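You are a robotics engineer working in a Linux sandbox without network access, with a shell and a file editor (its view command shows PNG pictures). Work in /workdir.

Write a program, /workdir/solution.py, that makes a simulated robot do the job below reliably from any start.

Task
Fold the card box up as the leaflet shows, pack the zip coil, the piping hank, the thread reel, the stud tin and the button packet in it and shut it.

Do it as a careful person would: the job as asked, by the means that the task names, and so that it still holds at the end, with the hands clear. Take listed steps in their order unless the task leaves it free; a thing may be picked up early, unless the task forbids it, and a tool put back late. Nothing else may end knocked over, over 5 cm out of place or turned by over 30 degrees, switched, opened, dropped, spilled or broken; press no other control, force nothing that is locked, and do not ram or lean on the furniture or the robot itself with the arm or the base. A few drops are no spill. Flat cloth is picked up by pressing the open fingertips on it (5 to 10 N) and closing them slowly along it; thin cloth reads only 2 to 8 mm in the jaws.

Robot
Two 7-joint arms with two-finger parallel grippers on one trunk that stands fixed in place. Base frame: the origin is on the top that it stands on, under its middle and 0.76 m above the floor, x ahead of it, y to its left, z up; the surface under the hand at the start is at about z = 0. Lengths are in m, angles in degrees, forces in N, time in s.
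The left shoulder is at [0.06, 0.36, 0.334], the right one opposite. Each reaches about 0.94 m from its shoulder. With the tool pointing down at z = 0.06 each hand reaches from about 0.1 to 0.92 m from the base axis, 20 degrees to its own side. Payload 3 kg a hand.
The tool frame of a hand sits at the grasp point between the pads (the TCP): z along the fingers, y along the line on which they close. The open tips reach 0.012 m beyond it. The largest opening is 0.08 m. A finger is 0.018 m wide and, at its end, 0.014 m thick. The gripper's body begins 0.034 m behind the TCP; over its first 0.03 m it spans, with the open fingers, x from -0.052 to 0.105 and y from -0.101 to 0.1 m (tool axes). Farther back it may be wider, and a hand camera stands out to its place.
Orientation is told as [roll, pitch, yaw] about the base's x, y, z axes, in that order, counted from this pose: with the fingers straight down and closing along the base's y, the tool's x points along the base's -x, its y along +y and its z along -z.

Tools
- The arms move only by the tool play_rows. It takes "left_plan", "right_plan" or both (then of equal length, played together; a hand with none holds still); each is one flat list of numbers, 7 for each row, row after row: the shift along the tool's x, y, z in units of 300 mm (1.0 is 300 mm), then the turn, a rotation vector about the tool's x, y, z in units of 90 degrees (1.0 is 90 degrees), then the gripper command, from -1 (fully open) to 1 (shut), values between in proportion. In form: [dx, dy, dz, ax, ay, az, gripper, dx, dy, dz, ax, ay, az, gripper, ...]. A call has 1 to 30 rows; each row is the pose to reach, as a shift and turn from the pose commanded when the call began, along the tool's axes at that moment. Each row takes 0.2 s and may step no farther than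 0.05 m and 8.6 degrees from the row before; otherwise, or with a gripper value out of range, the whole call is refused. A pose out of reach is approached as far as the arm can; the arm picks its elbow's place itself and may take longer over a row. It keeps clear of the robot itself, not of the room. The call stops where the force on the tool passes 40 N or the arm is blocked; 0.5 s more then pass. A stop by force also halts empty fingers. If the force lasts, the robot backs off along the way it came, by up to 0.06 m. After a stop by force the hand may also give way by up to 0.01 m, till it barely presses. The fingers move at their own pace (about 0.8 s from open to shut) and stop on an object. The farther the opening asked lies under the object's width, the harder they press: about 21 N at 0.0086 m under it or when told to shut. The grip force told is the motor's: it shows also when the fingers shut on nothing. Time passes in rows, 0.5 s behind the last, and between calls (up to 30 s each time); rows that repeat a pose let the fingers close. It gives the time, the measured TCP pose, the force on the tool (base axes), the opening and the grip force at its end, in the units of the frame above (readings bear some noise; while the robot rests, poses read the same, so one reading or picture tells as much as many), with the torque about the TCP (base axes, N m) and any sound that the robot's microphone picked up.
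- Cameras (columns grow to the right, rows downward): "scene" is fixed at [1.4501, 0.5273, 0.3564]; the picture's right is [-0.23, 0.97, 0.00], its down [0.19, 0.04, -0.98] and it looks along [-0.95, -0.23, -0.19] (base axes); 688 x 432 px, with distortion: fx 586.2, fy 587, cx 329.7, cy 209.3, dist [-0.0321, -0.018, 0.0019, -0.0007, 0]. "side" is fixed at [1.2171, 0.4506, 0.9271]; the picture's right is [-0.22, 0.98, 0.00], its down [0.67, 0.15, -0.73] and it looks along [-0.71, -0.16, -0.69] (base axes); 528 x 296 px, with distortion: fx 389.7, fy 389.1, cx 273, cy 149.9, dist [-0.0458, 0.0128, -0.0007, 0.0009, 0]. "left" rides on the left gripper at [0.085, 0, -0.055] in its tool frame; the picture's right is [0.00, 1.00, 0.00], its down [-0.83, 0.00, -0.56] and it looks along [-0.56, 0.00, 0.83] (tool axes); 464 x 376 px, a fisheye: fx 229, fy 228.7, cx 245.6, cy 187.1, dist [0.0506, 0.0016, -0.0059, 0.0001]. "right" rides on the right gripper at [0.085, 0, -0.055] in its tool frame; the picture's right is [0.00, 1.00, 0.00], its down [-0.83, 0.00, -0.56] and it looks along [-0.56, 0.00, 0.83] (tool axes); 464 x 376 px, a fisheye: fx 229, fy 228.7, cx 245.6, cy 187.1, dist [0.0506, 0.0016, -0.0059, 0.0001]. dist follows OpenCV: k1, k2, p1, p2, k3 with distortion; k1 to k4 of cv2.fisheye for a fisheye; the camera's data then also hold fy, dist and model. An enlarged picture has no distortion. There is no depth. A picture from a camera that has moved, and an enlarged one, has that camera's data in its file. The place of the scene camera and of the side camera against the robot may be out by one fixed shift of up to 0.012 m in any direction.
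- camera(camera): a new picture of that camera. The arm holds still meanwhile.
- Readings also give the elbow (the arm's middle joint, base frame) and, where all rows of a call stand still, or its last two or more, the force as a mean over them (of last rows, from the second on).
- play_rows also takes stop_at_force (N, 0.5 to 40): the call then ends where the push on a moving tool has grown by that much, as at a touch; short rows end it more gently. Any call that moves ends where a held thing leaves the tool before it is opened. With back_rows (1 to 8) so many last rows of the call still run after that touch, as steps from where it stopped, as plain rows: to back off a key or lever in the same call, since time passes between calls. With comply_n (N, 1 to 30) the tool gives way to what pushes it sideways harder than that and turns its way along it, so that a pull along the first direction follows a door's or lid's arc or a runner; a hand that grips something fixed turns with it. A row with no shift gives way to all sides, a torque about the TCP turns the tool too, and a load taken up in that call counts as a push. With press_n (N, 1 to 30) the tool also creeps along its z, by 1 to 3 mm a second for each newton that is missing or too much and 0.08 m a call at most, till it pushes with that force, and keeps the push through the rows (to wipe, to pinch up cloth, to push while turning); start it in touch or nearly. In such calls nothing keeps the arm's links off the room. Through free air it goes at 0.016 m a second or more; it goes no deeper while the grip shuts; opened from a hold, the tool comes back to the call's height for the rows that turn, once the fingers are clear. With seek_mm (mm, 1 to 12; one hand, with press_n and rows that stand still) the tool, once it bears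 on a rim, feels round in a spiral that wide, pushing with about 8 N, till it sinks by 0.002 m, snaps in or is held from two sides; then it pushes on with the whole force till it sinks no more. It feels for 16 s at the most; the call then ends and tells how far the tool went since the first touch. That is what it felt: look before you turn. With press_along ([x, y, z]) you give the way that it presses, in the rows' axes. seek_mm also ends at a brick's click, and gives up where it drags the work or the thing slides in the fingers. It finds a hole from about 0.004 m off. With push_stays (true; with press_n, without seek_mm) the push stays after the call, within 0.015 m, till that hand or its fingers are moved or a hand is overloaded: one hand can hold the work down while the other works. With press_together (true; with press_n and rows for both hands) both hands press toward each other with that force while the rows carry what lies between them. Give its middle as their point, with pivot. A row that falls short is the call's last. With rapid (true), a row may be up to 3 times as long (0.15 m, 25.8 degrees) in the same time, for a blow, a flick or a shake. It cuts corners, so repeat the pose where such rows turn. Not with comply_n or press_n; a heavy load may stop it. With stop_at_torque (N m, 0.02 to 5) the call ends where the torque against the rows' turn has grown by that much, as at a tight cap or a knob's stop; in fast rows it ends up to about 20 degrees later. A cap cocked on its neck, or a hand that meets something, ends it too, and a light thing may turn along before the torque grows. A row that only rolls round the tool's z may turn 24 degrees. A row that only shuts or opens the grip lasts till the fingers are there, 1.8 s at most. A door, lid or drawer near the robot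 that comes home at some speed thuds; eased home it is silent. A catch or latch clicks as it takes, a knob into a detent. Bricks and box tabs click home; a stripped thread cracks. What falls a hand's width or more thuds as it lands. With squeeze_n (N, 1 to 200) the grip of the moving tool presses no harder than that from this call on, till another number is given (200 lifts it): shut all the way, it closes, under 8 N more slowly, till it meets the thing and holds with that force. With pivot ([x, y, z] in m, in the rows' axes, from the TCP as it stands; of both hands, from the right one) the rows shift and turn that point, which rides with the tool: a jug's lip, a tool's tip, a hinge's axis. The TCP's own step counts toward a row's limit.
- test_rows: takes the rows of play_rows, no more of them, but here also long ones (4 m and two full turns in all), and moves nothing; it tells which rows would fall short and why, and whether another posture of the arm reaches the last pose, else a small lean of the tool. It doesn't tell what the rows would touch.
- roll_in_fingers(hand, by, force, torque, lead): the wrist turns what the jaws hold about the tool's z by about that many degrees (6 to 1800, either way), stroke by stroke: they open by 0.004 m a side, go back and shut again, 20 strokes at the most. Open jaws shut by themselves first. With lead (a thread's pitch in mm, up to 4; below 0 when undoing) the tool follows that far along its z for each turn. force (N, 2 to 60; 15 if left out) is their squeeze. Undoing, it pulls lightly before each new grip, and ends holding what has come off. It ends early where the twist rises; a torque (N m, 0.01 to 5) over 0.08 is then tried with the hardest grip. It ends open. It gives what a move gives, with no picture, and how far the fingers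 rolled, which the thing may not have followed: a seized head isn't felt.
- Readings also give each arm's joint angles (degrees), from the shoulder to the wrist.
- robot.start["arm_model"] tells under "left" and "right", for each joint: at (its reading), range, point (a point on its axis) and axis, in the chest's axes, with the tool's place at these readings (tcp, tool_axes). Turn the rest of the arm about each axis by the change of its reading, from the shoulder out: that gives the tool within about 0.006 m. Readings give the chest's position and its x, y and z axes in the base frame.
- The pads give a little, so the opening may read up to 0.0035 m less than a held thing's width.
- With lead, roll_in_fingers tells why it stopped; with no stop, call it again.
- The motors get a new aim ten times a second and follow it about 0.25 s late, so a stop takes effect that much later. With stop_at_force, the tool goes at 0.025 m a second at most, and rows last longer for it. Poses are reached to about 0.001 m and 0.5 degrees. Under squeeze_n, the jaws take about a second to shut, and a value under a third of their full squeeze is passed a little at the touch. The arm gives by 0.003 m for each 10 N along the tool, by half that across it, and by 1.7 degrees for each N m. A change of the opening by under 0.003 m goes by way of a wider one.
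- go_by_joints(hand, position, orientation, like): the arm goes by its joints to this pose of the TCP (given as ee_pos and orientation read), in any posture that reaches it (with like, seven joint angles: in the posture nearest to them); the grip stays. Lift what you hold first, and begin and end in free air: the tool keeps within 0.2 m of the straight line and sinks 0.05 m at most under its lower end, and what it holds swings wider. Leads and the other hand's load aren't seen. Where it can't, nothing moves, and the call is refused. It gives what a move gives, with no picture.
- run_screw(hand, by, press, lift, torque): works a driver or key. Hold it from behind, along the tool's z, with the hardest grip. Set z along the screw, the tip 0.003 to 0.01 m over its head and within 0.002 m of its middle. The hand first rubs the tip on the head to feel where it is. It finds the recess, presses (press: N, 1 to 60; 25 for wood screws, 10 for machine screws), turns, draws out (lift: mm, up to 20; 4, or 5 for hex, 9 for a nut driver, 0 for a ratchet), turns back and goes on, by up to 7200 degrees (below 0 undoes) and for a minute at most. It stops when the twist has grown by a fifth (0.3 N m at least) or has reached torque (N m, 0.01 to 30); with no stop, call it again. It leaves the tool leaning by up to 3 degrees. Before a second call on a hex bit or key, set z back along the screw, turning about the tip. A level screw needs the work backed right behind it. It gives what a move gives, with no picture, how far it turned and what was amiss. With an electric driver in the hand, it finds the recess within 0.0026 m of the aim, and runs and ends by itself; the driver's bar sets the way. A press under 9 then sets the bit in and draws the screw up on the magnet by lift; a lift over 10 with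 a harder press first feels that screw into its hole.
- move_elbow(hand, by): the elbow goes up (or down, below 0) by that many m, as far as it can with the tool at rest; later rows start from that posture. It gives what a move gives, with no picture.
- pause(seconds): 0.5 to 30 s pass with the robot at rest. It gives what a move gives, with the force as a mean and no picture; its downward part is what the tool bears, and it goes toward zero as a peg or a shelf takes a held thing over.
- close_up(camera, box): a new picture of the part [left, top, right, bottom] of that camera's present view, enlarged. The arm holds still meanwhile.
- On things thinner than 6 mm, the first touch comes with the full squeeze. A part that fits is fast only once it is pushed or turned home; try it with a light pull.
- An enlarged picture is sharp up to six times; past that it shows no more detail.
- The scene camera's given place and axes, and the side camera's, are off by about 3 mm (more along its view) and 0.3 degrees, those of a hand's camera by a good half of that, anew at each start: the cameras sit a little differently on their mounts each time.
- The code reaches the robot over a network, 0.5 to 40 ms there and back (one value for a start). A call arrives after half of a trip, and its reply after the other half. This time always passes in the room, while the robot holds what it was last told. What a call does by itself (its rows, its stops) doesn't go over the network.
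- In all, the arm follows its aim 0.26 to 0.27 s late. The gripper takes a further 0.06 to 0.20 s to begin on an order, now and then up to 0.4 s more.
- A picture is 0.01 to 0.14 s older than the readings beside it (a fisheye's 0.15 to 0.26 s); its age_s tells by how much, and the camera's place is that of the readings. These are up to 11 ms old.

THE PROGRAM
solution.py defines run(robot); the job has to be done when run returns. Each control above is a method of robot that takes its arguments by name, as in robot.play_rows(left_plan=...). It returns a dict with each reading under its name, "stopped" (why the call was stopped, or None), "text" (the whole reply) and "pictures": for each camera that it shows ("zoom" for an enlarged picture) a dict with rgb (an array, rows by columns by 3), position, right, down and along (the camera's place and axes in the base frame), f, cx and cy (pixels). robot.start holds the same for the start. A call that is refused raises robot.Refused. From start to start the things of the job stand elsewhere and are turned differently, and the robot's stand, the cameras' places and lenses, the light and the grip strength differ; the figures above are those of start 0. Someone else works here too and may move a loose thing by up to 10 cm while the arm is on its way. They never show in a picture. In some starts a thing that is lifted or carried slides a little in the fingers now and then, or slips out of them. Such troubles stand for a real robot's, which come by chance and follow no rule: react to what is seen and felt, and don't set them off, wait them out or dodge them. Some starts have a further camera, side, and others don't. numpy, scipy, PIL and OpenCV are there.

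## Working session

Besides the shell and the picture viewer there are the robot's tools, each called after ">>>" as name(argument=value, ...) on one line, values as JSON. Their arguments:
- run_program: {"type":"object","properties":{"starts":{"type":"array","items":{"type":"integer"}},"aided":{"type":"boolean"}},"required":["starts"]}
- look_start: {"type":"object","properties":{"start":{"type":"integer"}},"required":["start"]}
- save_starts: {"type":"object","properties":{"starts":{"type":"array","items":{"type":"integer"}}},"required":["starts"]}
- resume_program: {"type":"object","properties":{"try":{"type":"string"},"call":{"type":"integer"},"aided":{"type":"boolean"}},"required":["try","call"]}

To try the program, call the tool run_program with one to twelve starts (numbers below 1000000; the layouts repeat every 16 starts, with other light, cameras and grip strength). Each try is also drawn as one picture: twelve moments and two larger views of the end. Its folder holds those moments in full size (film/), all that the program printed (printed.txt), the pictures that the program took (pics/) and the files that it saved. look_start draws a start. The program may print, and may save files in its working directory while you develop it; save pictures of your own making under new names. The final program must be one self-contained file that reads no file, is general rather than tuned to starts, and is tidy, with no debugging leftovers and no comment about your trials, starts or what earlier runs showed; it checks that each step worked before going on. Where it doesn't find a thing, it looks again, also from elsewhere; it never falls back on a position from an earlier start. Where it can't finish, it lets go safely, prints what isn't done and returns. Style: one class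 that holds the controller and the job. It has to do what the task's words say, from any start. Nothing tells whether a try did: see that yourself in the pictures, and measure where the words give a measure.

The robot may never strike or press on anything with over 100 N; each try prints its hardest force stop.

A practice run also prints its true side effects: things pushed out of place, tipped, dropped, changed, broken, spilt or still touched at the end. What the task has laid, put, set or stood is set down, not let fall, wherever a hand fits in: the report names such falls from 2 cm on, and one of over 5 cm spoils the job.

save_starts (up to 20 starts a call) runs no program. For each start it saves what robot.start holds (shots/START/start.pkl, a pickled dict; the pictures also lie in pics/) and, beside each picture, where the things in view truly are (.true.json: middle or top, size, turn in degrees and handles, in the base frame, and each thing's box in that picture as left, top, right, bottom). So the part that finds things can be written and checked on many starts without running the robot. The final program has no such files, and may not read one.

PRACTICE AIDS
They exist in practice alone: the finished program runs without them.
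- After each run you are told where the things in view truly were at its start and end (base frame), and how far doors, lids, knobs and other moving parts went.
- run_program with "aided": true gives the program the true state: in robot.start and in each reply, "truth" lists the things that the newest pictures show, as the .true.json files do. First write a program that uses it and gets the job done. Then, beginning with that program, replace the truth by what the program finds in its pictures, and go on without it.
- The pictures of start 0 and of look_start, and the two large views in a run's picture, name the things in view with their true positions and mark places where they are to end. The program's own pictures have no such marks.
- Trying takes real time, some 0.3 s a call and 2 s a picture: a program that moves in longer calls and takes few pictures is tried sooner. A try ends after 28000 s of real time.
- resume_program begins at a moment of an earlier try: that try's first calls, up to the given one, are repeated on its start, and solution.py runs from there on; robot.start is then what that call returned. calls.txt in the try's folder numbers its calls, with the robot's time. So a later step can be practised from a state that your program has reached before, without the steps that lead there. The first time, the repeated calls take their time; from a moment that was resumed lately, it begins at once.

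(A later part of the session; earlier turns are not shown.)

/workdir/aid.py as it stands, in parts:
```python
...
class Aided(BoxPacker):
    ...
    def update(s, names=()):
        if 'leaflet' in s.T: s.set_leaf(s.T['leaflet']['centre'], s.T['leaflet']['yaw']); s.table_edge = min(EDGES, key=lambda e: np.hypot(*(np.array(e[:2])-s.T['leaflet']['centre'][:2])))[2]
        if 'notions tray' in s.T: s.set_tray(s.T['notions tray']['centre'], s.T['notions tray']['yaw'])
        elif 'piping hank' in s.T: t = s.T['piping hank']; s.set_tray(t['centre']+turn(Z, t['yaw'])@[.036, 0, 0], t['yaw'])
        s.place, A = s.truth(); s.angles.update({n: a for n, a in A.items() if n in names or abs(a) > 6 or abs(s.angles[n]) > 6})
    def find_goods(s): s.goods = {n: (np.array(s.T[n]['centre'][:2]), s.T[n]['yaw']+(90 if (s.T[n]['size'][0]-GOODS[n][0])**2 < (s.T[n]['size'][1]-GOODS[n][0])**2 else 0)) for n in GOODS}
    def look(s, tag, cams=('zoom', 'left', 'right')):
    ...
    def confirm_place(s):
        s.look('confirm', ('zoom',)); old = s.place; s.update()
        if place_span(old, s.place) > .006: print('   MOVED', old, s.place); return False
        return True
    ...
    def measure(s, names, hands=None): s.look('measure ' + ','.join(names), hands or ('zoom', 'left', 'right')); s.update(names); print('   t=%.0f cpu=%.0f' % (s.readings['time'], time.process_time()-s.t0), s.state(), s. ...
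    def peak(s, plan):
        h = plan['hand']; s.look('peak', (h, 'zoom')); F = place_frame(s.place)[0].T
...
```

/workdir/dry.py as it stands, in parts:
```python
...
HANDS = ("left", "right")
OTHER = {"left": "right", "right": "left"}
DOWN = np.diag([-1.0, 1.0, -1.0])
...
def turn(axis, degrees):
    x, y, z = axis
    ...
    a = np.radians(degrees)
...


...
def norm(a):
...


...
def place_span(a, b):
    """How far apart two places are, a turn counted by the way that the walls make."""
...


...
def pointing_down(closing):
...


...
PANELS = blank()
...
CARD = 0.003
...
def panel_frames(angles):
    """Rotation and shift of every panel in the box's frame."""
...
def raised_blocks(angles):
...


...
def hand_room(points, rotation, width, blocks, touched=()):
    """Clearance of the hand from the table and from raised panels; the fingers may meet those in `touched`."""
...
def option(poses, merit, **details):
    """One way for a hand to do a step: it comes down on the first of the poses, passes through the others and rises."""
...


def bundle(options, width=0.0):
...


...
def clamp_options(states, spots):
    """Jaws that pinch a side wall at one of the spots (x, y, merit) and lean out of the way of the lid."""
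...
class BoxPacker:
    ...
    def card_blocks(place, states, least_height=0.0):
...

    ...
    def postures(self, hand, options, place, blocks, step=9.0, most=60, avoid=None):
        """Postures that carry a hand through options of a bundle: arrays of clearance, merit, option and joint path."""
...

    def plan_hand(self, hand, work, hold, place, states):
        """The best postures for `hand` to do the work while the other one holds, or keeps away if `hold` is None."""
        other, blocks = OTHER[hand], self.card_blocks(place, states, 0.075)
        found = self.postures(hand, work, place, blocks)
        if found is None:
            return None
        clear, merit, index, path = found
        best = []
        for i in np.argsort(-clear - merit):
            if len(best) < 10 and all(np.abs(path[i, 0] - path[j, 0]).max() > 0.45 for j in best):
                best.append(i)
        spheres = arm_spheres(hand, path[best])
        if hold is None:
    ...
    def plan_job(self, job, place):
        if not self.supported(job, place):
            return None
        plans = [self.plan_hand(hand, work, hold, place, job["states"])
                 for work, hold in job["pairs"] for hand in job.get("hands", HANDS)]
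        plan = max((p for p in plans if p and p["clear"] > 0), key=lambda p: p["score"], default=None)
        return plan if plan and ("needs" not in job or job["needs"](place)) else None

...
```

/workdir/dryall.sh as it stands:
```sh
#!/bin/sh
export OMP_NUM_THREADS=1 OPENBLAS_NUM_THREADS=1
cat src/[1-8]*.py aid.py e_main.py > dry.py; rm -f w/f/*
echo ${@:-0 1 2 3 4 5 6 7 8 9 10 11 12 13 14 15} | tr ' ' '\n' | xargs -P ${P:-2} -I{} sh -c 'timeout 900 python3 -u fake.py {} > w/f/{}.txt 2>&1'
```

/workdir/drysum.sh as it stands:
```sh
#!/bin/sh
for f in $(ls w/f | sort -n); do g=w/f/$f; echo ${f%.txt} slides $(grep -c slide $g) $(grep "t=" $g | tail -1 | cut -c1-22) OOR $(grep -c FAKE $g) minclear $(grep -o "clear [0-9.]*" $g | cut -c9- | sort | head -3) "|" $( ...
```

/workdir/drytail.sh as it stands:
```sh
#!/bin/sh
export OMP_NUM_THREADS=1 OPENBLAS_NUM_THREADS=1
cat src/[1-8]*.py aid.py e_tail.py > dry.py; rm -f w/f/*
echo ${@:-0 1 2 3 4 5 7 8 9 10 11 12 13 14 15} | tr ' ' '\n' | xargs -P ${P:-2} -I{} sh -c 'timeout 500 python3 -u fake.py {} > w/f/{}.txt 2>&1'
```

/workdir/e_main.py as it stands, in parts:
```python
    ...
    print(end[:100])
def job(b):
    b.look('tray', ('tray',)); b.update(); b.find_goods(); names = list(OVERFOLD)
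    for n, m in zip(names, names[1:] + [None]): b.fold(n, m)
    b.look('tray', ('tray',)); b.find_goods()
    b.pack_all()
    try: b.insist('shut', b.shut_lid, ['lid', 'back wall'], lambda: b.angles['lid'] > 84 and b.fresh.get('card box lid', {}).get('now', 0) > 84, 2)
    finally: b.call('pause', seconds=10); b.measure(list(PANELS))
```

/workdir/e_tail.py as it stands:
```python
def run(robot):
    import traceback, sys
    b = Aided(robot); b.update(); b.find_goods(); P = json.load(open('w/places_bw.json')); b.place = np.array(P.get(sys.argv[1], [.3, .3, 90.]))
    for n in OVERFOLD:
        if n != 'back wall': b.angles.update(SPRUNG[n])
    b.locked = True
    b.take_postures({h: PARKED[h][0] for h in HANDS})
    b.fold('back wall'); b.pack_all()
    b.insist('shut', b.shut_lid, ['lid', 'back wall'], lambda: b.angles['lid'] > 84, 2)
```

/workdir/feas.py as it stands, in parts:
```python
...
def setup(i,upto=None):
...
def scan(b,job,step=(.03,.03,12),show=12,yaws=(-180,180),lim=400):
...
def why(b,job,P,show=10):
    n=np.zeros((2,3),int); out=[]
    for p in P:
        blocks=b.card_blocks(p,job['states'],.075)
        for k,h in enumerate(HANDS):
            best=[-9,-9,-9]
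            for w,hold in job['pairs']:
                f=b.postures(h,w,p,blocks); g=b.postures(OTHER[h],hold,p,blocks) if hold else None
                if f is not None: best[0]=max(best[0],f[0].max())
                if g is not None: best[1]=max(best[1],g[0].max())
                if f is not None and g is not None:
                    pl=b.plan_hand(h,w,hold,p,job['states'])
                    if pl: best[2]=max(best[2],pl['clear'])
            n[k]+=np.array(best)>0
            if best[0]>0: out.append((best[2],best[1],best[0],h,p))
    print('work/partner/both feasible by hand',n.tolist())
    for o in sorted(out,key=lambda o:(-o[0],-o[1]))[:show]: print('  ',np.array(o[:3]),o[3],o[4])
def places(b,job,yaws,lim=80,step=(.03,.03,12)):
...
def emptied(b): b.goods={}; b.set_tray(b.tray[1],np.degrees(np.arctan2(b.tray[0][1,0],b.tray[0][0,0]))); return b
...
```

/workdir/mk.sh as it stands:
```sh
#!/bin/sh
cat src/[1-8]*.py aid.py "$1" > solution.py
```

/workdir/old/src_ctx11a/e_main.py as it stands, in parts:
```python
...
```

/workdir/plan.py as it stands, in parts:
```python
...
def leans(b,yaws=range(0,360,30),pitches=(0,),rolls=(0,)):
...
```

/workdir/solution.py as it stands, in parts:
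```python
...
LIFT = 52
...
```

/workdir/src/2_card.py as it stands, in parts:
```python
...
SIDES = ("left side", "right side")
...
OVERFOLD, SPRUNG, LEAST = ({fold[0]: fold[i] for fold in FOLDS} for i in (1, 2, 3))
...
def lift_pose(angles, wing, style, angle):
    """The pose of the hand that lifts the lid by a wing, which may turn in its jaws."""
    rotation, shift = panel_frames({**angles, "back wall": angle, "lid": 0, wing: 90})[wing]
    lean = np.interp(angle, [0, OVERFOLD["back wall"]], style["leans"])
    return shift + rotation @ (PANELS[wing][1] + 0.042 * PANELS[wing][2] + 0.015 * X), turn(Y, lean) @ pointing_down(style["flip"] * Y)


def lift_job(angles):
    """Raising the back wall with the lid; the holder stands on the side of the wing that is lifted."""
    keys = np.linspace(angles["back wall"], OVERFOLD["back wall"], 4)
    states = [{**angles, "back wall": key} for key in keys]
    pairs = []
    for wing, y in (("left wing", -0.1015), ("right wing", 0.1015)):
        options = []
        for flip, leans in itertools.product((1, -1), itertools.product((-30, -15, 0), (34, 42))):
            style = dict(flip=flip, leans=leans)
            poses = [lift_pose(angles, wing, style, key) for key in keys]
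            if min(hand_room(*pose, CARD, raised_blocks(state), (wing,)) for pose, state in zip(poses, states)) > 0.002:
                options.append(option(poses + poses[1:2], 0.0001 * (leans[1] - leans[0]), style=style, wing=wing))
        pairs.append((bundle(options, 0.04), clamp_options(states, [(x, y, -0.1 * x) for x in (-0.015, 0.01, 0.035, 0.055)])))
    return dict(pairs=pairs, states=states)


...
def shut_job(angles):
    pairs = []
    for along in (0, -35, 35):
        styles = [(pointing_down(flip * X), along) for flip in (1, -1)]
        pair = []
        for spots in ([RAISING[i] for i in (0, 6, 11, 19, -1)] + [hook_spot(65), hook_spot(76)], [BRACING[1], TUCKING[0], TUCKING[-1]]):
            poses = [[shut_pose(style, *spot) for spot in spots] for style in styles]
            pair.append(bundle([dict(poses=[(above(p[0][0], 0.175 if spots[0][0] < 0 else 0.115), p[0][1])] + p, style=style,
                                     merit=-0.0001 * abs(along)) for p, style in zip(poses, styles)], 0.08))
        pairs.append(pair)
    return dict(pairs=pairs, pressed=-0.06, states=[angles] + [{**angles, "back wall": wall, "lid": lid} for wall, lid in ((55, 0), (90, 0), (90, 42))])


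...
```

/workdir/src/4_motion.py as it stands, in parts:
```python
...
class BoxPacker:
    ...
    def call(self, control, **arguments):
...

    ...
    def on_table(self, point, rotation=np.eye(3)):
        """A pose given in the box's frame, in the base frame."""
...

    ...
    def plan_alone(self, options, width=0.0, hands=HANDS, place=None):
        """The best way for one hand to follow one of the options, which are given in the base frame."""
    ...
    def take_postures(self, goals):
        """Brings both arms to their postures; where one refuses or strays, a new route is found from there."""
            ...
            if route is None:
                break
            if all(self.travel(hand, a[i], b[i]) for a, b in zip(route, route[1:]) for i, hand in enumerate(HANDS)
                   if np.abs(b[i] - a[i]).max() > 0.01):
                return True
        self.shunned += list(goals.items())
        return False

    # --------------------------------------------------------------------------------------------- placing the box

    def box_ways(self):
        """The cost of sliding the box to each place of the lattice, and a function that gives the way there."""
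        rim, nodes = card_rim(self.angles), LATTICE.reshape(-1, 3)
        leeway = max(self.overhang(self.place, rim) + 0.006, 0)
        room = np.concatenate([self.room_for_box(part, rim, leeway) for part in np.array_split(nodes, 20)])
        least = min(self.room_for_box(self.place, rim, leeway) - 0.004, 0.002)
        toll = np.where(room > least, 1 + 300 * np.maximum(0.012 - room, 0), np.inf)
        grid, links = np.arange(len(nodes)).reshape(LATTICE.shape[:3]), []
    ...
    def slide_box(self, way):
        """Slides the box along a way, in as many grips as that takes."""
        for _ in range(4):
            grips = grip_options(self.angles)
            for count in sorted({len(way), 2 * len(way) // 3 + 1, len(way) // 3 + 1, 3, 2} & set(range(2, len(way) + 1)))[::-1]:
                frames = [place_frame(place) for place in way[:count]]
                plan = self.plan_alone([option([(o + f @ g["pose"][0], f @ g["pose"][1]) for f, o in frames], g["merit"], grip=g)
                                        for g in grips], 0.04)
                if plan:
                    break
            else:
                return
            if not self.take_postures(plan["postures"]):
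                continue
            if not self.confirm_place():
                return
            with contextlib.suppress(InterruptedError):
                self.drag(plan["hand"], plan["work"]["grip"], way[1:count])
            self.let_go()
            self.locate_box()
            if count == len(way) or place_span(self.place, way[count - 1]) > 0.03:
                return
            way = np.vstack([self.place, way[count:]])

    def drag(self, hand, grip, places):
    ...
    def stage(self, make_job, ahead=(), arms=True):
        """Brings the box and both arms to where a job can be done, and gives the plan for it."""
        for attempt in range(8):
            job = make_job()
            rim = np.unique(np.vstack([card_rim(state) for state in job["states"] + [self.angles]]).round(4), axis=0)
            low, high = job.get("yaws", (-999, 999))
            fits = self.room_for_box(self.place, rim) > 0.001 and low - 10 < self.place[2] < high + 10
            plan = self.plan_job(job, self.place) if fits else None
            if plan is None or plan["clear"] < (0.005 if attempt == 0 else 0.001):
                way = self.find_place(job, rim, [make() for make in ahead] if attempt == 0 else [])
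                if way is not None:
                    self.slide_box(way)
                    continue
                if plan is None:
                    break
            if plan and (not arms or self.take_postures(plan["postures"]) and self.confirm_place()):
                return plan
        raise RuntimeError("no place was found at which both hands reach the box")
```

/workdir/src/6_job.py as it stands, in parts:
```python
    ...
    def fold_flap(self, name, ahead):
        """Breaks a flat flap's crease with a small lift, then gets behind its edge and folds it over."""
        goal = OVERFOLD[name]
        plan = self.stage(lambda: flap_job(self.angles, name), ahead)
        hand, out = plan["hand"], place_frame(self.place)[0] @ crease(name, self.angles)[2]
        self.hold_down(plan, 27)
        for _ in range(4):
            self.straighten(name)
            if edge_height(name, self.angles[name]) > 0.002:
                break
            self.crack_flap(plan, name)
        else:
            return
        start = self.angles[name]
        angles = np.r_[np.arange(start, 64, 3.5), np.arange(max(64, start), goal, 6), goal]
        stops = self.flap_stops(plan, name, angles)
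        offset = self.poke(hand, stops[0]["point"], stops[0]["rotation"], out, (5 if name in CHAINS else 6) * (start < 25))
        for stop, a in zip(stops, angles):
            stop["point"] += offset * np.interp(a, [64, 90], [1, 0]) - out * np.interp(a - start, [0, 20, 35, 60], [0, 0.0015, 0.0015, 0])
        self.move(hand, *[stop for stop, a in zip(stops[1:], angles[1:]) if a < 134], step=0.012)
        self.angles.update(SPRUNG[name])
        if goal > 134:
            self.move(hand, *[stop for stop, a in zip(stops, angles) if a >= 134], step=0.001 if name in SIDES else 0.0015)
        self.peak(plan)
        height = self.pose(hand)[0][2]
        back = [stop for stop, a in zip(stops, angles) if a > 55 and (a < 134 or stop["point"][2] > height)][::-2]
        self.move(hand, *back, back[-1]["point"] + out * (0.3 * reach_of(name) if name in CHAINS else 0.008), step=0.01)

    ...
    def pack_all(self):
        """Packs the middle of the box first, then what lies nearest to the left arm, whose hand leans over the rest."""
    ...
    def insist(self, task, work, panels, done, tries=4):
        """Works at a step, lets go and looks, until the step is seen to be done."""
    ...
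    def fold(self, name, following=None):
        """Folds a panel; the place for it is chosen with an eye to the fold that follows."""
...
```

```bash
cd /workdir && python3 - <<'EOF'
p='src/4_motion.py'; s=open(p).read()
s=s.replace('''    def plan_hand(self, hand, work, hold, place, states):
        """The best postures for `hand` to do the work while the other one holds, or keeps away if `hold` is None."""
        other, blocks = OTHER[hand], self.card_blocks(place, states, 0.075)
        found = self.postures(hand, work, place, blocks)
''','''    def plan_hand(self, hand, work, hold, place, job):
        """The best postures for `hand` to do the work while the other one holds, or keeps away if `hold` is None."""
        other, states = OTHER[hand], job["states"]
        blocks = self.card_blocks(place, states, 0.075)
        found = self.postures(hand, work, place, [] if job.get("moves with the lid") else blocks)
''')
s=s.replace('self.plan_hand(hand, work, hold, place, job["states"])','self.plan_hand(hand, work, hold, place, job)')
open(p,'w').write(s)
p='src/2_card.py'; s=open(p).read()
s=s.replace('''for x in (-0.015, 0.01, 0.035, 0.055)])))
    return dict(pairs=pairs, states=states)''','''for x in (-0.015, 0.005, 0.02)])))
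    return {"pairs": pairs, "states": states, "moves with the lid": True}''')
s=s.replace('''    return dict(pairs=pairs, pressed=-0.06, states=[angles] + [{**angles, "back wall": wall, "lid": lid} for wall, lid in ((55, 0), (90, 0), (90, 42))])
''','''    states = [angles] + [{**angles, "back wall": wall, "lid": lid} for wall, lid in ((55, 0), (90, 0), (90, 42))]
    return {"pairs": pairs, "states": states, "pressed": -0.06, "moves with the lid": True}
''')
open(p,'w').write(s)
p='feas.py'; s=open(p).read()
s=s.replace("f=b.postures(h,w,p,blocks)","f=b.postures(h,w,p,[] if job.get('moves with the lid') else blocks)").replace("b.plan_hand(h,w,hold,p,job['states'])","b.plan_hand(h,w,hold,p,job)")
open(p,'w').write(s)
EOF
cat src/[1-8]*.py aid.py e_tail.py > dry.py
cat > t.py <<'EOF'
from feas import *
b=setup(0,'back wall'); j=lift_job(b.angles); why(b,j,places(b,j,(0,180)),16)
b=emptied(setup(0)); j=shut_job(b.angles); why(b,j,places(b,j,(-180,180),200),20)
EOF
export OMP_NUM_THREADS=1 OPENBLAS_NUM_THREADS=1; python3 t.py
```

```text
75 places [np.float64(0.0), np.float64(12.0), np.float64(24.0), np.float64(36.0), np.float64(48.0), np.float64(60.0), np.float64(72.0), np.float64(84.0), np.float64(96.0), np.float64(108.0)]
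work/partner/both feasible by hand [[28, 29, 0], [12, 74, 0]]
   [-0.084  0.018  0.018] right [ 0.33  0.34 48.  ]
   [-0.084  0.018  0.018] right [ 0.27  0.34 60.  ]
   [-9.     0.018  0.018] left [ 0.33  0.31 48.  ]
   [-9.     0.018  0.018] right [ 0.33  0.31 48.  ]
   [-9.     0.018  0.018] right [ 0.33  0.28 36.  ]
   [-9.     0.018  0.005] right [ 0.3   0.22 12.  ]
   [-9.     0.018  0.018] right [ 0.33  0.28 24.  ]
   [-9.     0.018  0.018] right [ 0.3   0.34 48.  ]
   [-9.     0.018  0.018] right [ 0.33  0.31 36.  ]
   [-9.     0.018  0.018] right [ 0.3   0.28 36.  ]
   [-9.     0.018  0.018] right [ 0.3   0.31 48.  ]
   [-9.     0.018  0.008] right [ 0.33  0.22 12.  ]
   [-9.     0.018  0.003] left [ 0.33  0.34 48.  ]
   [-9.     0.018  0.011] right [ 0.33  0.25 24.  ]
   [-9.     0.018  0.006] left [ 0.3   0.34 72.  ]
   [-9.     0.004  0.018] left [ 0.3   0.34 84.  ]
567 places [np.float64(-180.0), np.float64(-168.0), np.float64(-156.0), np.float64(-144.0), np.float64(-132.0), np.float64(-120.0), np.float64(-108.0), np.float64(-96.0), np.float64(-84.0), np.float64(-72.0), np.float64(-60.0), np.float64(-48.0), np.float64(-12.0), np.float64(0.0), np.float64(12.0), np.float64(24.0), np.float64(36.0), np.float64(48.0), np.float64(60.0), np.float64(72.0), np.float64(84.0), np.float64(96.0), np.float64(108.0), np.float64(120.0), np.float64(132.0), np.float64(144.0), np.float64(156.0), np.float64(168.0)]
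work/partner/both feasible by hand [[103, 42, 29], [37, 42, 0]]
   [0.018 0.018 0.018] left [   0.33    0.34 -132.  ]
   [0.018 0.018 0.018] left [   0.3     0.28 -144.  ]
   [0.018 0.018 0.018] left [  0.33   0.31 -72.  ]
   [0.018 0.018 0.018] left [  0.33   0.28 -72.  ]
   [0.018 0.018 0.018] left [  0.36   0.31 -96.  ]
   [0.018 0.018 0.018] left [  0.33   0.31 -96.  ]
   [0.018 0.018 0.018] left [   0.3     0.34 -144.  ]
   [0.018 0.018 0.018] left [  0.33   0.28 -84.  ]
   [0.018 0.018 0.018] left [  0.36   0.28 -96.  ]
   [0.018 0.018 0.018] left [   0.3     0.28 -132.  ]
   [0.018 0.018 0.018] left [  0.33   0.13 168.  ]
   [0.016 0.018 0.018] left [  0.3    0.13 168.  ]
   [0.016 0.016 0.018] left [  0.33   0.28 -96.  ]
   [0.015 0.017 0.018] left [   0.3     0.13 -180.  ]
   [0.011 0.018 0.011] left [   0.27    0.31 -108.  ]
   [0.01  0.018 0.01 ] left [  0.3    0.28 -84.  ]
   [0.01  0.01  0.017] left [   0.33    0.28 -168.  ]
   [0.01  0.015 0.018] left [  0.3    0.16 168.  ]
   [0.009 0.018 0.018] left [   0.3     0.28 -108.  ]
   [0.009 0.018 0.018] left [   0.3     0.28 -156.  ]
```

```bash
cd /workdir && cat > t.py <<'EOF'
from feas import *
import dry
def lp(angles,wing,style,angle,goal,along):
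    rotation, shift = panel_frames({**angles, "back wall": angle, "lid": 0, wing: 90})[wing]
    lean = np.interp(angle, [0, goal], style["leans"])
    return shift + rotation @ (PANELS[wing][1] + 0.042 * PANELS[wing][2] + along * X), turn(Y, lean) @ pointing_down(style["flip"] * Y)
def lj(angles,goal,along,end):
    keys=np.linspace(0,goal,4); states=[{**angles,"back wall":k} for k in keys]; pairs=[]; rooms=[]
    for wing,y in (("left wing", -0.1015), ("right wing", 0.1015)):
        options=[]
        for l0 in (-30,-15,0):
            style=dict(flip=1,leans=(l0,end)); poses=[lp(angles,wing,style,k,goal,along) for k in keys]
            rooms.append(min(hand_room(*pose, CARD, raised_blocks(state), (wing,)) for pose, state in zip(poses, states)))
            options.append(option(poses+poses[1:2],0,style=style,wing=wing))
        for yy in (y,-y): pairs.append((bundle(options,.04),clamp_options(states,[(x,yy,0) for x in (-.015,.015)])))
    return {"pairs":pairs,"states":states,"moves with the lid":True},np.array(rooms[:3])
b=setup(0,'back wall')
for goal,along,end in ((74,-.036,26),(74,-.036,20),(74,-.036,14),(74,.015,20)):
    j,r=lj(b.angles,goal,along,end); print(goal,along,end,r); P,R=scan(b,j,yaws=(0,180),show=5); print([np.sign(r[2]['hold']['poses'][1][0][1]) for r in R[:5]])
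EOF
export OMP_NUM_THREADS=1 OPENBLAS_NUM_THREADS=1; python3 t.py; grep -A4 "fold the back wall" w/f_old/0.txt | head -30
```

```text
74 -0.036 26 [0.012 0.012 0.012]
75 of 75 places 2 feasible, 7s yaws [36, 48]
  0.009 [ 0.33  0.34 48.  ] right {'style': {'flip': 1, 'leans': (0, 26)}, 'wing': 'left wing'}
  0.009 [ 0.33  0.31 36.  ] right {'style': {'flip': 1, 'leans': (0, 26)}, 'wing': 'left wing'}
[np.float64(1.0), np.float64(1.0)]
74 -0.036 20 [0.006 0.006 0.006]
75 of 75 places 4 feasible, 6s yaws [36, 48, 84, 96]
  0.018 [ 0.33  0.34 96.  ] right {'style': {'flip': 1, 'leans': (0, 20)}, 'wing': 'left wing'}
  0.010 [ 0.33  0.31 36.  ] right {'style': {'flip': 1, 'leans': (0, 20)}, 'wing': 'left wing'}
  0.009 [ 0.33  0.34 48.  ] right {'style': {'flip': 1, 'leans': (0, 20)}, 'wing': 'left wing'}
  0.003 [ 0.36  0.37 84.  ] right {'style': {'flip': 1, 'leans': (0, 20)}, 'wing': 'right wing'}
[np.float64(-1.0), np.float64(1.0), np.float64(1.0), np.float64(-1.0)]
74 -0.036 14 [0.001 0.001 0.001]
75 of 75 places 6 feasible, 7s yaws [36, 48, 72, 84, 96, 108]
  0.018 [ 0.33  0.34 96.  ] right {'style': {'flip': 1, 'leans': (0, 14)}, 'wing': 'left wing'}
  0.010 [ 0.33  0.31 36.  ] right {'style': {'flip': 1, 'leans': (0, 14)}, 'wing': 'left wing'}
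  0.009 [ 0.33  0.34 48.  ] right {'style': {'flip': 1, 'leans': (0, 14)}, 'wing': 'left wing'}
  0.003 [ 0.36  0.37 84.  ] right {'style': {'flip': 1, 'leans': (0, 14)}, 'wing': 'left wing'}
  0.002 [  0.27   0.34 108.  ] right {'style': {'flip': 1, 'leans': (0, 14)}, 'wing': 'right wing'}
[np.float64(-1.0), np.float64(1.0), np.float64(1.0), np.float64(-1.0), np.float64(-1.0)]
74 0.015 20 [-0.001 -0.001 -0.001]
75 of 75 places 6 feasible, 8s yaws [24, 36, 48]
  0.018 [ 0.33  0.28 24.  ] right {'style': {'flip': 1, 'leans': (0, 20)}, 'wing': 'left wing'}
  0.016 [ 0.33  0.31 36.  ] right {'style': {'flip': 1, 'leans': (0, 20)}, 'wing': 'left wing'}
  0.015 [ 0.33  0.28 36.  ] right {'style': {'flip': 1, 'leans': (0, 20)}, 'wing': 'left wing'}
  0.009 [ 0.33  0.34 48.  ] right {'style': {'flip': 1, 'leans': (0, 20)}, 'wing': 'left wing'}
  0.007 [ 0.33  0.25 24.  ] right {'style': {'flip': 1, 'leans': (0, 20)}, 'wing': 'left wing'}
[np.float64(1.0), np.float64(1.0), np.float64(1.0), np.float64(1.0), np.float64(1.0)]
fold the back wall
  slide [ 0.315  0.355 96.   ] -> [ 0.33   0.325 96.   ] room 0.017 cpu=108
   at [ 0.33   0.325 96.   ]
  right works, clear 0.016 [  0. -15.   0.] hold [ 0.01  -0.102  0.043] [  0. -30. 180.]
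   t=582 cpu=109 [ 0.33   0.325 96.   ]
fold the back wall
  slide [ 0.33   0.325 96.   ] -> [  0.255   0.115 180.   ] room 0.008 cpu=124
   at [  0.255   0.115 180.   ]
  left works, clear 0.009 [  0.  16. 180.] hold [ 0.045 -0.102  0.043] [ 0. 15.  0.]
   t=640 cpu=129 [  0.255   0.115 180.   ]
```

```bash
cd /workdir && python3 - <<'EOF'
p='src/2_card.py'; s=open(p).read()
s=s.replace("0.042 * PANELS[wing][2] + 0.015 * X)","0.042 * PANELS[wing][2] - 0.035 * X)")
s=s.replace("itertools.product((-30, -15, 0), (34, 42))","itertools.product((-25, -10, 5), (19, 26))")
s=s.replace('''    """Raising the back wall with the lid; the holder stands on the side of the wing that is lifted."""''','''    """Raising the back wall with the lid; the holder stands on the side of the wing that is lifted if it can."""''')
s=s.replace('''        pairs.append((bundle(options, 0.04), clamp_options(states, [(x, y, -0.1 * x) for x in (-0.015, 0.005, 0.02)])))''','''        spots = [(x, y, -0.1 * x) for x in (-0.025, -0.005, 0.015)] + [(x, -y, -0.1 * x - 0.006) for x in (-0.025, -0.005)]
        pairs.append((bundle(options, 0.04), clamp_options(states, spots)))''')
s=s.replace("0.0001 * (leans[1] - leans[0])","-0.0001 * leans[0]")
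open(p,'w').write(s)
EOF
time ./drytail.sh 0 11 8 12; cat w/f/0.txt; ./drysum.sh
```

```text
fold the back wall
  slide [ 0.315  0.355 96.   ] -> [ 0.33  0.34 96.  ] room 0.012 cpu=6
   at [ 0.33  0.34 96.  ]
  right works, clear 0.018 [0. 5. 0.] hold [-0.005 -0.102  0.043] [  0. -30. 180.]
   t=49 cpu=7 [ 0.33  0.34 96.  ]
pack the thread reel
  left works, clear 0.012 [-10.  14. 178.]
   grip 0.003 [-0.2  0.3 -0.5]
   tilt 17.204650534085253 carried 0.003 [-0.2  0.3 -0.5]
   set 0.003 [-0.2  0.3 -0.5]
   t=75 cpu=8 [ 0.33  0.34 96.  ]
pack the stud tin
  left works, clear 0.007 [-20.  13. 175.]
   grip 0.003 [-0.2  0.3 -0.5]
   tilt 23.600847442411894 carried 0.003 [-0.2  0.3 -0.5]
   set 0.003 [-0.2  0.3 -0.5]
   t=92 cpu=8 [ 0.33  0.34 96.  ]
pack the button packet
  left works, clear 0.016 [-19.   0. 180.]
   grip 0.003 [-0.2  0.3 -0.5]
   tilt 19.0 carried 0.003 [-0.2  0.3 -0.5]
   set 0.003 [-0.2  0.3 -0.5]
   t=107 cpu=9 [ 0.33  0.34 96.  ]
pack the zip coil
  left works, clear 0.017 [  0.  14. 180.]
   grip 0.003 [-0.2  0.3 -0.5]
   tilt 14.0 carried 0.003 [-0.2  0.3 -0.5]
   set 0.003 [-0.2  0.3 -0.5]
   t=121 cpu=9 [ 0.33  0.34 96.  ]
pack the piping hank
  left works, clear 0.010 [  0.   0. 180.]
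   grip 0.003 [-0.2  0.3 -0.5]
   tilt 0.0 carried 0.003 [-0.2  0.3 -0.5]
   set 0.003 [-0.2  0.3 -0.5]
   t=136 cpu=10 [ 0.33  0.34 96.  ]
shut
  slide [ 0.33  0.34 96.  ] -> [  0.3     0.115 180.   ] room 0.010 cpu=13
   at [  0.3     0.115 180.   ]
  left works, clear 0.013 [ 0.  0. 90.] hold [0.152 0.    0.026] [ 0.  0. 90.]
   tuck [-0.2  0.3 -0.5] [ 0.  -0.2 -0.2]
   rest 4.85722573273506e-17 lickheard: clickheard: clickheard: click
   t=198 cpu=14 [  0.3     0.115 180.   ]
0 slides 2 t=198 cpu=14 [ 0.3 OOR 0 minclear 007 010 012 | shut
8 slides 1 t=183 cpu=9 [ 0.33 OOR 0 minclear 005 007 007 | shut
11 slides 1 t=178 cpu=8 [ 0.4 OOR 0 minclear 005 018 018 | shut
12 slides 2 t=174 cpu=11 [ 0.46 OOR 0 minclear 012 015 018 | shut
real	0m26.310s
user	0m40.887s
sys	0m4.216s
```

```bash
cd /workdir && python3 - <<'EOF'
p='src/4_motion.py'; s=open(p).read()
s=s.replace('''    # --------------------------------------------------------------------------------------------- placing the box
''','''    def hover(self, hands, spot, height, yaws=range(0, 360, 30)):
        """Brings one of the hands to look down on a spot of the table; gives that hand, or None."""
        shifts = [np.zeros(3)] + [turn(Z, a) @ X * r for a in range(0, 360, 60) for r in (0.06, 0.12)]
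        options = [option([(np.r_[spot[:2], height - 0.03] + shift, turn(Z, yaw) @ DOWN)],
                          -0.1 * norm(shift) - 0.1 * max(shift @ turn(Z, yaw)[:, 0], 0)) for yaw in yaws for shift in shifts]
        plan = self.plan_alone(options, 0.08, hands)
        return plan["hand"] if plan and self.take_postures(plan["postures"]) else None

    # --------------------------------------------------------------------------------------------- placing the box
''')
s=s.replace('''            else:
                return
            if not self.take_postures(plan["postures"]):
                continue
            if not self.confirm_place():
                return
''','''            else:
                break
            if not self.take_postures(plan["postures"]):
                continue
            if not self.confirm_place():
                break
''').replace('''            if count == len(way) or place_span(self.place, way[count - 1]) > 0.03:
                return
            way = np.vstack([self.place, way[count:]])
''','''            if count == len(way) or place_span(self.place, way[count - 1]) > 0.03:
                break
            way = np.vstack([self.place, way[count:]])
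''').replace('''                if way is not None:
                    self.slide_box(way)
                    continue
                if plan is None:
                    break
''','''                if way is None and plan is None:
                    break
                if way is not None:
                    self.slide_box(way)
                    if place_span(self.place, way[0]) > 0.003:
                        continue
''')
open(p,'w').write(s)
p='src/6_job.py'; s=open(p).read()
s=s.replace('''step=0.001 if name in SIDES else 0.0015)
        self.peak(plan)
''','''step=0.001 if name in SIDES else 0.0015)
''')
open(p,'w').write(s)
p='aid.py'; s=open(p).read()
s=s.replace("s.look('confirm', ('zoom',))","s.look('confirm')")
open(p,'w').write(s)
p='e_main.py'; s=open(p).read()
a=s.index('def job')
s=s[:a]+'''def job(b):
    b.look('tray', ('tray',)); b.update(); b.find_goods(); names = list(OVERFOLD)
    for h, yaws in (('left', (-30, 0, 30)), ('left', range(90, 271, 30)), ('right', range(0, 360, 30))):
        print('hover', b.hover((h,), b.on_table(-0.05 * X)[0], 0.27, yaws)); b.look('survey ' + h, (h, 'zoom'))
    print('hover', b.hover(('left',), b.tray[1], 0.22)); b.look('survey tray', ('left', 'scene'))
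    for n, m in zip(names, names[1:] + [None]): b.fold(n, m)
    b.look('tray', ('tray',)); b.find_goods()
    b.pack_all()
    h = b.hover(HANDS, b.place, 0.2); b.look('packed', (h or 'left', 'zoom'))
    try: b.insist('shut', b.shut_lid, ['lid', 'back wall'], lambda: b.angles['lid'] > 84 and b.fresh.get('card box lid', {}).get('now', 0) > 84, 1)
    finally: h = b.hover(HANDS, b.place, 0.25); b.call('pause', seconds=10); b.measure(list(PANELS))
'''
open(p,'w').write(s)
EOF
time ./dryall.sh 2 9; ./drysum.sh; head -12 w/f/2.txt; tail -8 w/f/9.txt
```

```text
2 slides 10 t=752 cpu=128 [ 0.4 OOR 0 minclear 006 009 012 | shut
9 slides 8 t=786 cpu=88 [ 0.3 OOR 0 minclear 002 005 008 | shut
   at [0.235 0.299 1.   ]
hover left
hover left
hover right
hover left
fold the left side
  right works, clear 0.018 [ 0.  0. 90.] hold [0.055 0.066 0.018] [ 0. 35. 45.]
   crack 0.2
   t=57 cpu=2 [0.235 0.299 1.   ]
fold the right side
  slide [0.235 0.299 1.   ] -> [  0.3    0.22 -72.  ] room 0.010 cpu=12
   at [  0.3    0.22 -72.  ]
   at [ 0.32   0.265 60.   ]
   at [  0.33    0.145 180.   ]
  left works, clear 0.002 [  0.   0. -90.] hold [0.152 0.    0.026] [  0.   0. -90.]
   tuck [-0.3  0.9 -0.1] [ 0.4 -0.1  0.4]
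   rest 2.0816681711721685e-17 lickheard: clickheard: clickheard: click
   t=780 cpu=88 [  0.33    0.145 180.   ]
   t=786 cpu=88 [  0.33    0.145 180.   ]
ok
real	2m10.178s
user	3m1.224s
sys	0m35.915s
```

```bash
cd /workdir && ./mk.sh e_main.py
```

```text
(no output)
```

>>> run_program(starts=[16,17,18,19,20,21,23,24,25,26,27,29], aided=true)

```text
start 16: the program ran to its end; ended at 1080 s after 710 calls; force stops 1, the hardest at 42 N; side effects: kit box lid is still touched; picture: runs/072_start16/film.png
truly, at the start (base frame, m): card box middle [0.252, 0.255, 0.002], turned 87.0 degrees; zip coil middle [0.609, 0.349, 0.017], turned 171.0 degrees; card box inside top [0.251, 0.255, 0.003], turned 87.0 degrees; piping hank middle [0.595, 0.26, 0.016], turned 171.0 degrees; thread reel middle [0.528, 0.321, 0.018], turned 171.0 degrees; stud tin middle [0.512, 0.213, 0.015], turned 171.0 degrees; button packet middle [0.58, 0.166, 0.016], turned 171.0 degrees; card box right front ear middle [0.371, 0.377, 0.002], turned to -0.0 degrees (shut 90.0, open 0.0); notions tray middle [0.559, 0.266, 0.006], turned 171.0 degrees; card box right side middle [0.259, 0.383, 0.002], turned to 0.0 degrees (shut 90.0, open 0.0); card box inner wall middle [0.425, 0.246, 0.002], turned to -0.0 degrees (shut 90.0, open 0.0); card box left front ear middle [0.359, 0.121, 0.002], turned to -0.0 degrees (shut 90.0, open 0.0); card box wall top middle [0.395, 0.248, 0.002], turned to -0.0 degrees (shut 90.0, open 0.0); card box front wall middle [0.366, 0.249, 0.002], turned to -0.0 degrees (shut 90.0, open 0.0); iron heat dial middle [0.92, -0.035, 0.087], turned to 0.0 degrees (shut 0.0, open 270.0); leaflet middle [0.301, -0.117, 0.133], turned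 172.0 degrees
truly, at the end (base frame, m): card box middle [0.235, 0.116, 0.002], turned -89.0 degrees; zip coil middle [0.196, 0.159, 0.016], turned -110.0 degrees; card box inside top [0.237, 0.116, 0.003], turned -89.0 degrees; piping hank middle [0.27, 0.159, 0.015], turned -89.0 degrees; thread reel middle [0.23, 0.1, 0.017], turned -141.0 degrees; stud tin middle [0.195, 0.07, 0.014], turned 6.0 degrees; button packet middle [0.284, 0.071, 0.015], turned -89.0 degrees; card box lid middle [0.308, 0.116, 0.132], turned to 26.5 degrees (shut 90.0, open 0.0); card box wall top middle [0.152, 0.115, 0.055], turned to 85.3 degrees (shut 90.0, open 0.0); card box front wall middle [0.148, 0.115, 0.028], turned to 89.5 degrees (shut 90.0, open 0.0); card box inner wall middle [0.155, 0.115, 0.029], turned to 93.9 degrees (shut 90.0, open 0.0); card box back wall middle [0.326, 0.116, 0.028], turned to 80.1 degrees (shut 90.0, open 0.0); card box left front ear middle [0.151, 0.187, 0.028], turned to 89.6 degrees (shut 90.0, open 0.0); card box right front ear middle [0.152, 0.043, 0.027], turned to 89.6 degrees (shut 90.0, open 0.0); card box right back ear middle [0.317, 0.045, 0.027], turned to 93.7 degrees (shut 90.0, open 0.0); card box left back ear middle [0.315, 0.189, 0.028], turned to 94.8 degrees (shut 90.0, open 0.0)
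truly, parts that move: card box right front ear turns from 90 (shut) to 0 (open) degrees: -0 at the start, -63.4 to 150.2 on the way, 89.6 at the end; card box right side turns from 90 (shut) to 0 (open) degrees: 0 at the start, 0 to 159.3 on the way, 91.3 at the end; card box inner wall turns from 90 (shut) to 0 (open) degrees: -0 at the start, -1.3 to 110 on the way, 93.9 at the end; card box left front ear turns from 90 (shut) to 0 (open) degrees: -0 at the start, -61.8 to 149.8 on the way, 89.6 at the end; card box wall top turns from 90 (shut) to 0 (open) degrees: -0 at the start, -0.2 to 97.2 on the way, 85.3 at the end; card box front wall turns from 90 (shut) to 0 (open) degrees: -0 at the start, -1.6 to 91.4 on the way, 89.5 at the end; iron heat dial turns from 0 (shut) to 270 (open) degrees: 0 at the start, 0 to 0 on the way, 0 at the end; card box left side turns from 90 (shut) to 0 (open) degrees: 0 at the start, 0 to 158.5 on the way, 89.9 at the end
RuntimeError("it didn't manage to shut")

start 17: the program ran to its end; ended at 1083 s after 736 calls; force stops 1, the hardest at 42 N; side effects: kit box on the floor; picture: runs/072_start17/film.png
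truly, at the start (base frame, m): card box middle [0.25, 0.243, 0.002], turned 95.0 degrees; zip coil middle [0.519, 0.179, 0.017], turned -3.0 degrees; card box inside top [0.248, 0.243, 0.003], turned 95.0 degrees; piping hank middle [0.524, 0.269, 0.016], turned -3.0 degrees; thread reel middle [0.597, 0.215, 0.018], turned -3.0 degrees; stud tin middle [0.601, 0.325, 0.015], turned -3.0 degrees; button packet middle [0.529, 0.364, 0.016], turned -3.0 degrees; card box right front ear middle [0.352, 0.379, 0.002], turned to -0.0 degrees (shut 90.0, open 0.0); card box right side middle [0.24, 0.371, 0.002], turned to 0.0 degrees (shut 90.0, open 0.0); leaflet middle [0.406, -0.085, 0.133], turned 166.0 degrees; card box wall top middle [0.393, 0.254, 0.002], turned to -0.0 degrees (shut 90.0, open 0.0); card box inner wall middle [0.422, 0.257, 0.002], turned to -0.0 degrees (shut 90.0, open 0.0); card box front wall middle [0.363, 0.252, 0.002], turned to -0.0 degrees (shut 90.0, open 0.0); iron heat dial middle [0.92, 0.015, 0.087], turned to 0.0 degrees (shut 0.0, open 270.0); notions tray middle [0.56, 0.267, 0.006], turned -3.0 degrees; swivel cord sleeve middle [0.92, -0.108, 0.094], turned to 0.0 degrees (shut 0.0, open 360.0)
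truly, at the end (base frame, m): card box middle [0.531, 0.549, -0.758], turned -166.0 degrees; zip coil middle [0.541, 0.599, -0.744], turned 64.0 degrees; card box inside top [0.532, 0.547, -0.757], turned -166.0 degrees; piping hank middle [0.605, 0.525, -0.731], turned 109.0 degrees; thread reel middle [0.492, 0.589, -0.743], turned -161.0 degrees; stud tin middle [0.448, 0.578, -0.746], turned 31.0 degrees; button packet middle [0.479, 0.503, -0.745], turned 11.0 degrees; notions tray middle [0.561, 0.266, 0.006], turned -3.0 degrees
truly, parts that move: card box right front ear turns from 90 (shut) to 0 (open) degrees: -0 at the start, -34.7 to 150 on the way, 89.6 at the end; card box right side turns from 90 (shut) to 0 (open) degrees: 0 at the start, 0 to 150 on the way, 90.2 at the end; card box wall top turns from 90 (shut) to 0 (open) degrees: -0 at the start, -0.2 to 97.1 on the way, 82.9 at the end; card box inner wall turns from 90 (shut) to 0 (open) degrees: -0 at the start, -0.5 to 110.6 on the way, 96.2 at the end; card box front wall turns from 90 (shut) to 0 (open) degrees: -0 at the start, -0.6 to 92.3 on the way, 89.5 at the end; iron heat dial turns from 0 (shut) to 270 (open) degrees: 0 at the start, 0 to 0 on the way, 0 at the end; swivel cord sleeve turns from 0 (shut) to 360 (open) degrees: 0 at the start, 0 to 0 on the way, 0 at the end; card box left side turns from 90 (shut) to 0 (open) degrees: 0 at the start, 0 to 161 on the way, 88.8 at the end
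RuntimeError("it didn't manage to shut")

start 18: the program ran to its end; ended at 985 s after 643 calls; force stops 1, the hardest at 41 N; side effects: kit zip on the floor; kit thread on the floor; kit cord on the floor; kit studs on the floor; kit buttons on the floor; picture: runs/072_start18/film.png
truly, at the start (base frame, m): card box middle [0.235, 0.299, 0.002], turned 91.0 degrees; zip coil middle [0.607, 0.293, 0.017], turned -179.0 degrees; card box inside top [0.233, 0.299, 0.003], turned 91.0 degrees; piping hank middle [0.609, 0.203, 0.016], turned -179.0 degrees; thread reel middle [0.532, 0.252, 0.018], turned -179.0 degrees; stud tin middle [0.536, 0.142, 0.015], turned -179.0 degrees; button packet middle [0.611, 0.108, 0.016], turned -179.0 degrees; card box right front ear middle [0.345, 0.429, 0.002], turned to -0.0 degrees (shut 90.0, open 0.0); notions tray middle [0.573, 0.202, 0.006], turned -179.0 degrees; card box inner wall middle [0.408, 0.302, 0.002], turned to -0.0 degrees (shut 90.0, open 0.0); card box wall top middle [0.378, 0.302, 0.002], turned to -0.0 degrees (shut 90.0, open 0.0); card box front wall middle [0.348, 0.301, 0.002], turned to -0.0 degrees (shut 90.0, open 0.0); card box right side middle [0.232, 0.427, 0.002], turned to -0.0 degrees (shut 90.0, open 0.0); leaflet middle [0.289, -0.112, 0.133], turned 171.0 degrees; iron heat dial middle [0.92, -0.035, 0.087], turned to 0.0 degrees (shut 0.0, open 270.0); card box left front ear middle [0.35, 0.173, 0.002], turned to -0.0 degrees (shut 90.0, open 0.0)
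truly, at the end (base frame, m): card box middle [0.461, 0.632, -0.676], turned -163.0 degrees; zip coil middle [0.456, 0.654, -0.747], turned -9.0 degrees; card box inside top [0.461, 0.634, -0.676], turned -163.0 degrees; piping hank middle [0.25, 0.9, -0.748], turned 146.0 degrees; thread reel middle [1.971, 1.936, -0.741], turned 16.0 degrees; stud tin middle [0.534, 0.637, -0.749], turned -60.0 degrees; button packet middle [0.388, 0.601, -0.748], turned -130.0 degrees; notions tray middle [0.573, 0.202, 0.006], turned -179.0 degrees
truly, parts that move: card box right front ear turns from 90 (shut) to 0 (open) degrees: -0 at the start, -62.3 to 147.8 on the way, 90.4 at the end; card box inner wall turns from 90 (shut) to 0 (open) degrees: -0 at the start, -0.7 to 110.2 on the way, 95 at the end; card box wall top turns from 90 (shut) to 0 (open) degrees: -0 at the start, -0.3 to 97.3 on the way, 84.2 at the end; card box front wall turns from 90 (shut) to 0 (open) degrees: -0 at the start, -2.3 to 90.5 on the way, 90.5 at the end; card box right side turns from 90 (shut) to 0 (open) degrees: -0 at the start, -0 to 157.5 on the way, 91.3 at the end; iron heat dial turns from 0 (shut) to 270 (open) degrees: 0 at the start, 0 to 0 on the way, 0 at the end; card box left front ear turns from 90 (shut) to 0 (open) degrees: -0 at the start, -61.1 to 149.6 on the way, 90.5 at the end; card box left side turns from 90 (shut) to 0 (open) degrees: 0 at the start, 0 to 158.2 on the way, 90.2 at the end
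RuntimeError("it didn't manage to shut")

start 19: the program ran to its end; ended at 1008 s after 623 calls; force stops 1, the hardest at 44 N; side effects: none; picture: runs/072_start19/film.png
truly, at the start (base frame, m): card box middle [0.242, 0.19, 0.002], turned 101.0 degrees; zip coil middle [0.516, 0.099, 0.017], turned -5.0 degrees; card box inside top [0.24, 0.189, 0.003], turned 101.0 degrees; piping hank middle [0.523, 0.189, 0.016], turned -5.0 degrees; thread reel middle [0.595, 0.133, 0.018], turned -5.0 degrees; stud tin middle [0.602, 0.242, 0.015], turned -5.0 degrees; button packet middle [0.531, 0.283, 0.016], turned -5.0 degrees; leaflet middle [0.35, -0.106, 0.133], turned -175.0 degrees; iron heat dial middle [0.92, -0.035, 0.087], turned to 0.0 degrees (shut 0.0, open 270.0); notions tray middle [0.559, 0.186, 0.006], turned -5.0 degrees; swivel cord sleeve middle [0.92, -0.158, 0.094], turned to 0.0 degrees (shut 0.0, open 360.0); iron middle [0.92, -0.02, 0.084], turned -90.0 degrees; card box left front ear middle [0.376, 0.085, 0.002], turned to -0.0 degrees (shut 90.0, open 0.0); iron rest middle [0.92, -0.015, 0.004], turned 90.0 degrees; card box right front ear middle [0.329, 0.336, 0.002], turned to -0.0 degrees (shut 90.0, open 0.0); card box inner wall middle [0.412, 0.221, 0.002], turned to -0.0 degrees (shut 90.0, open 0.0)
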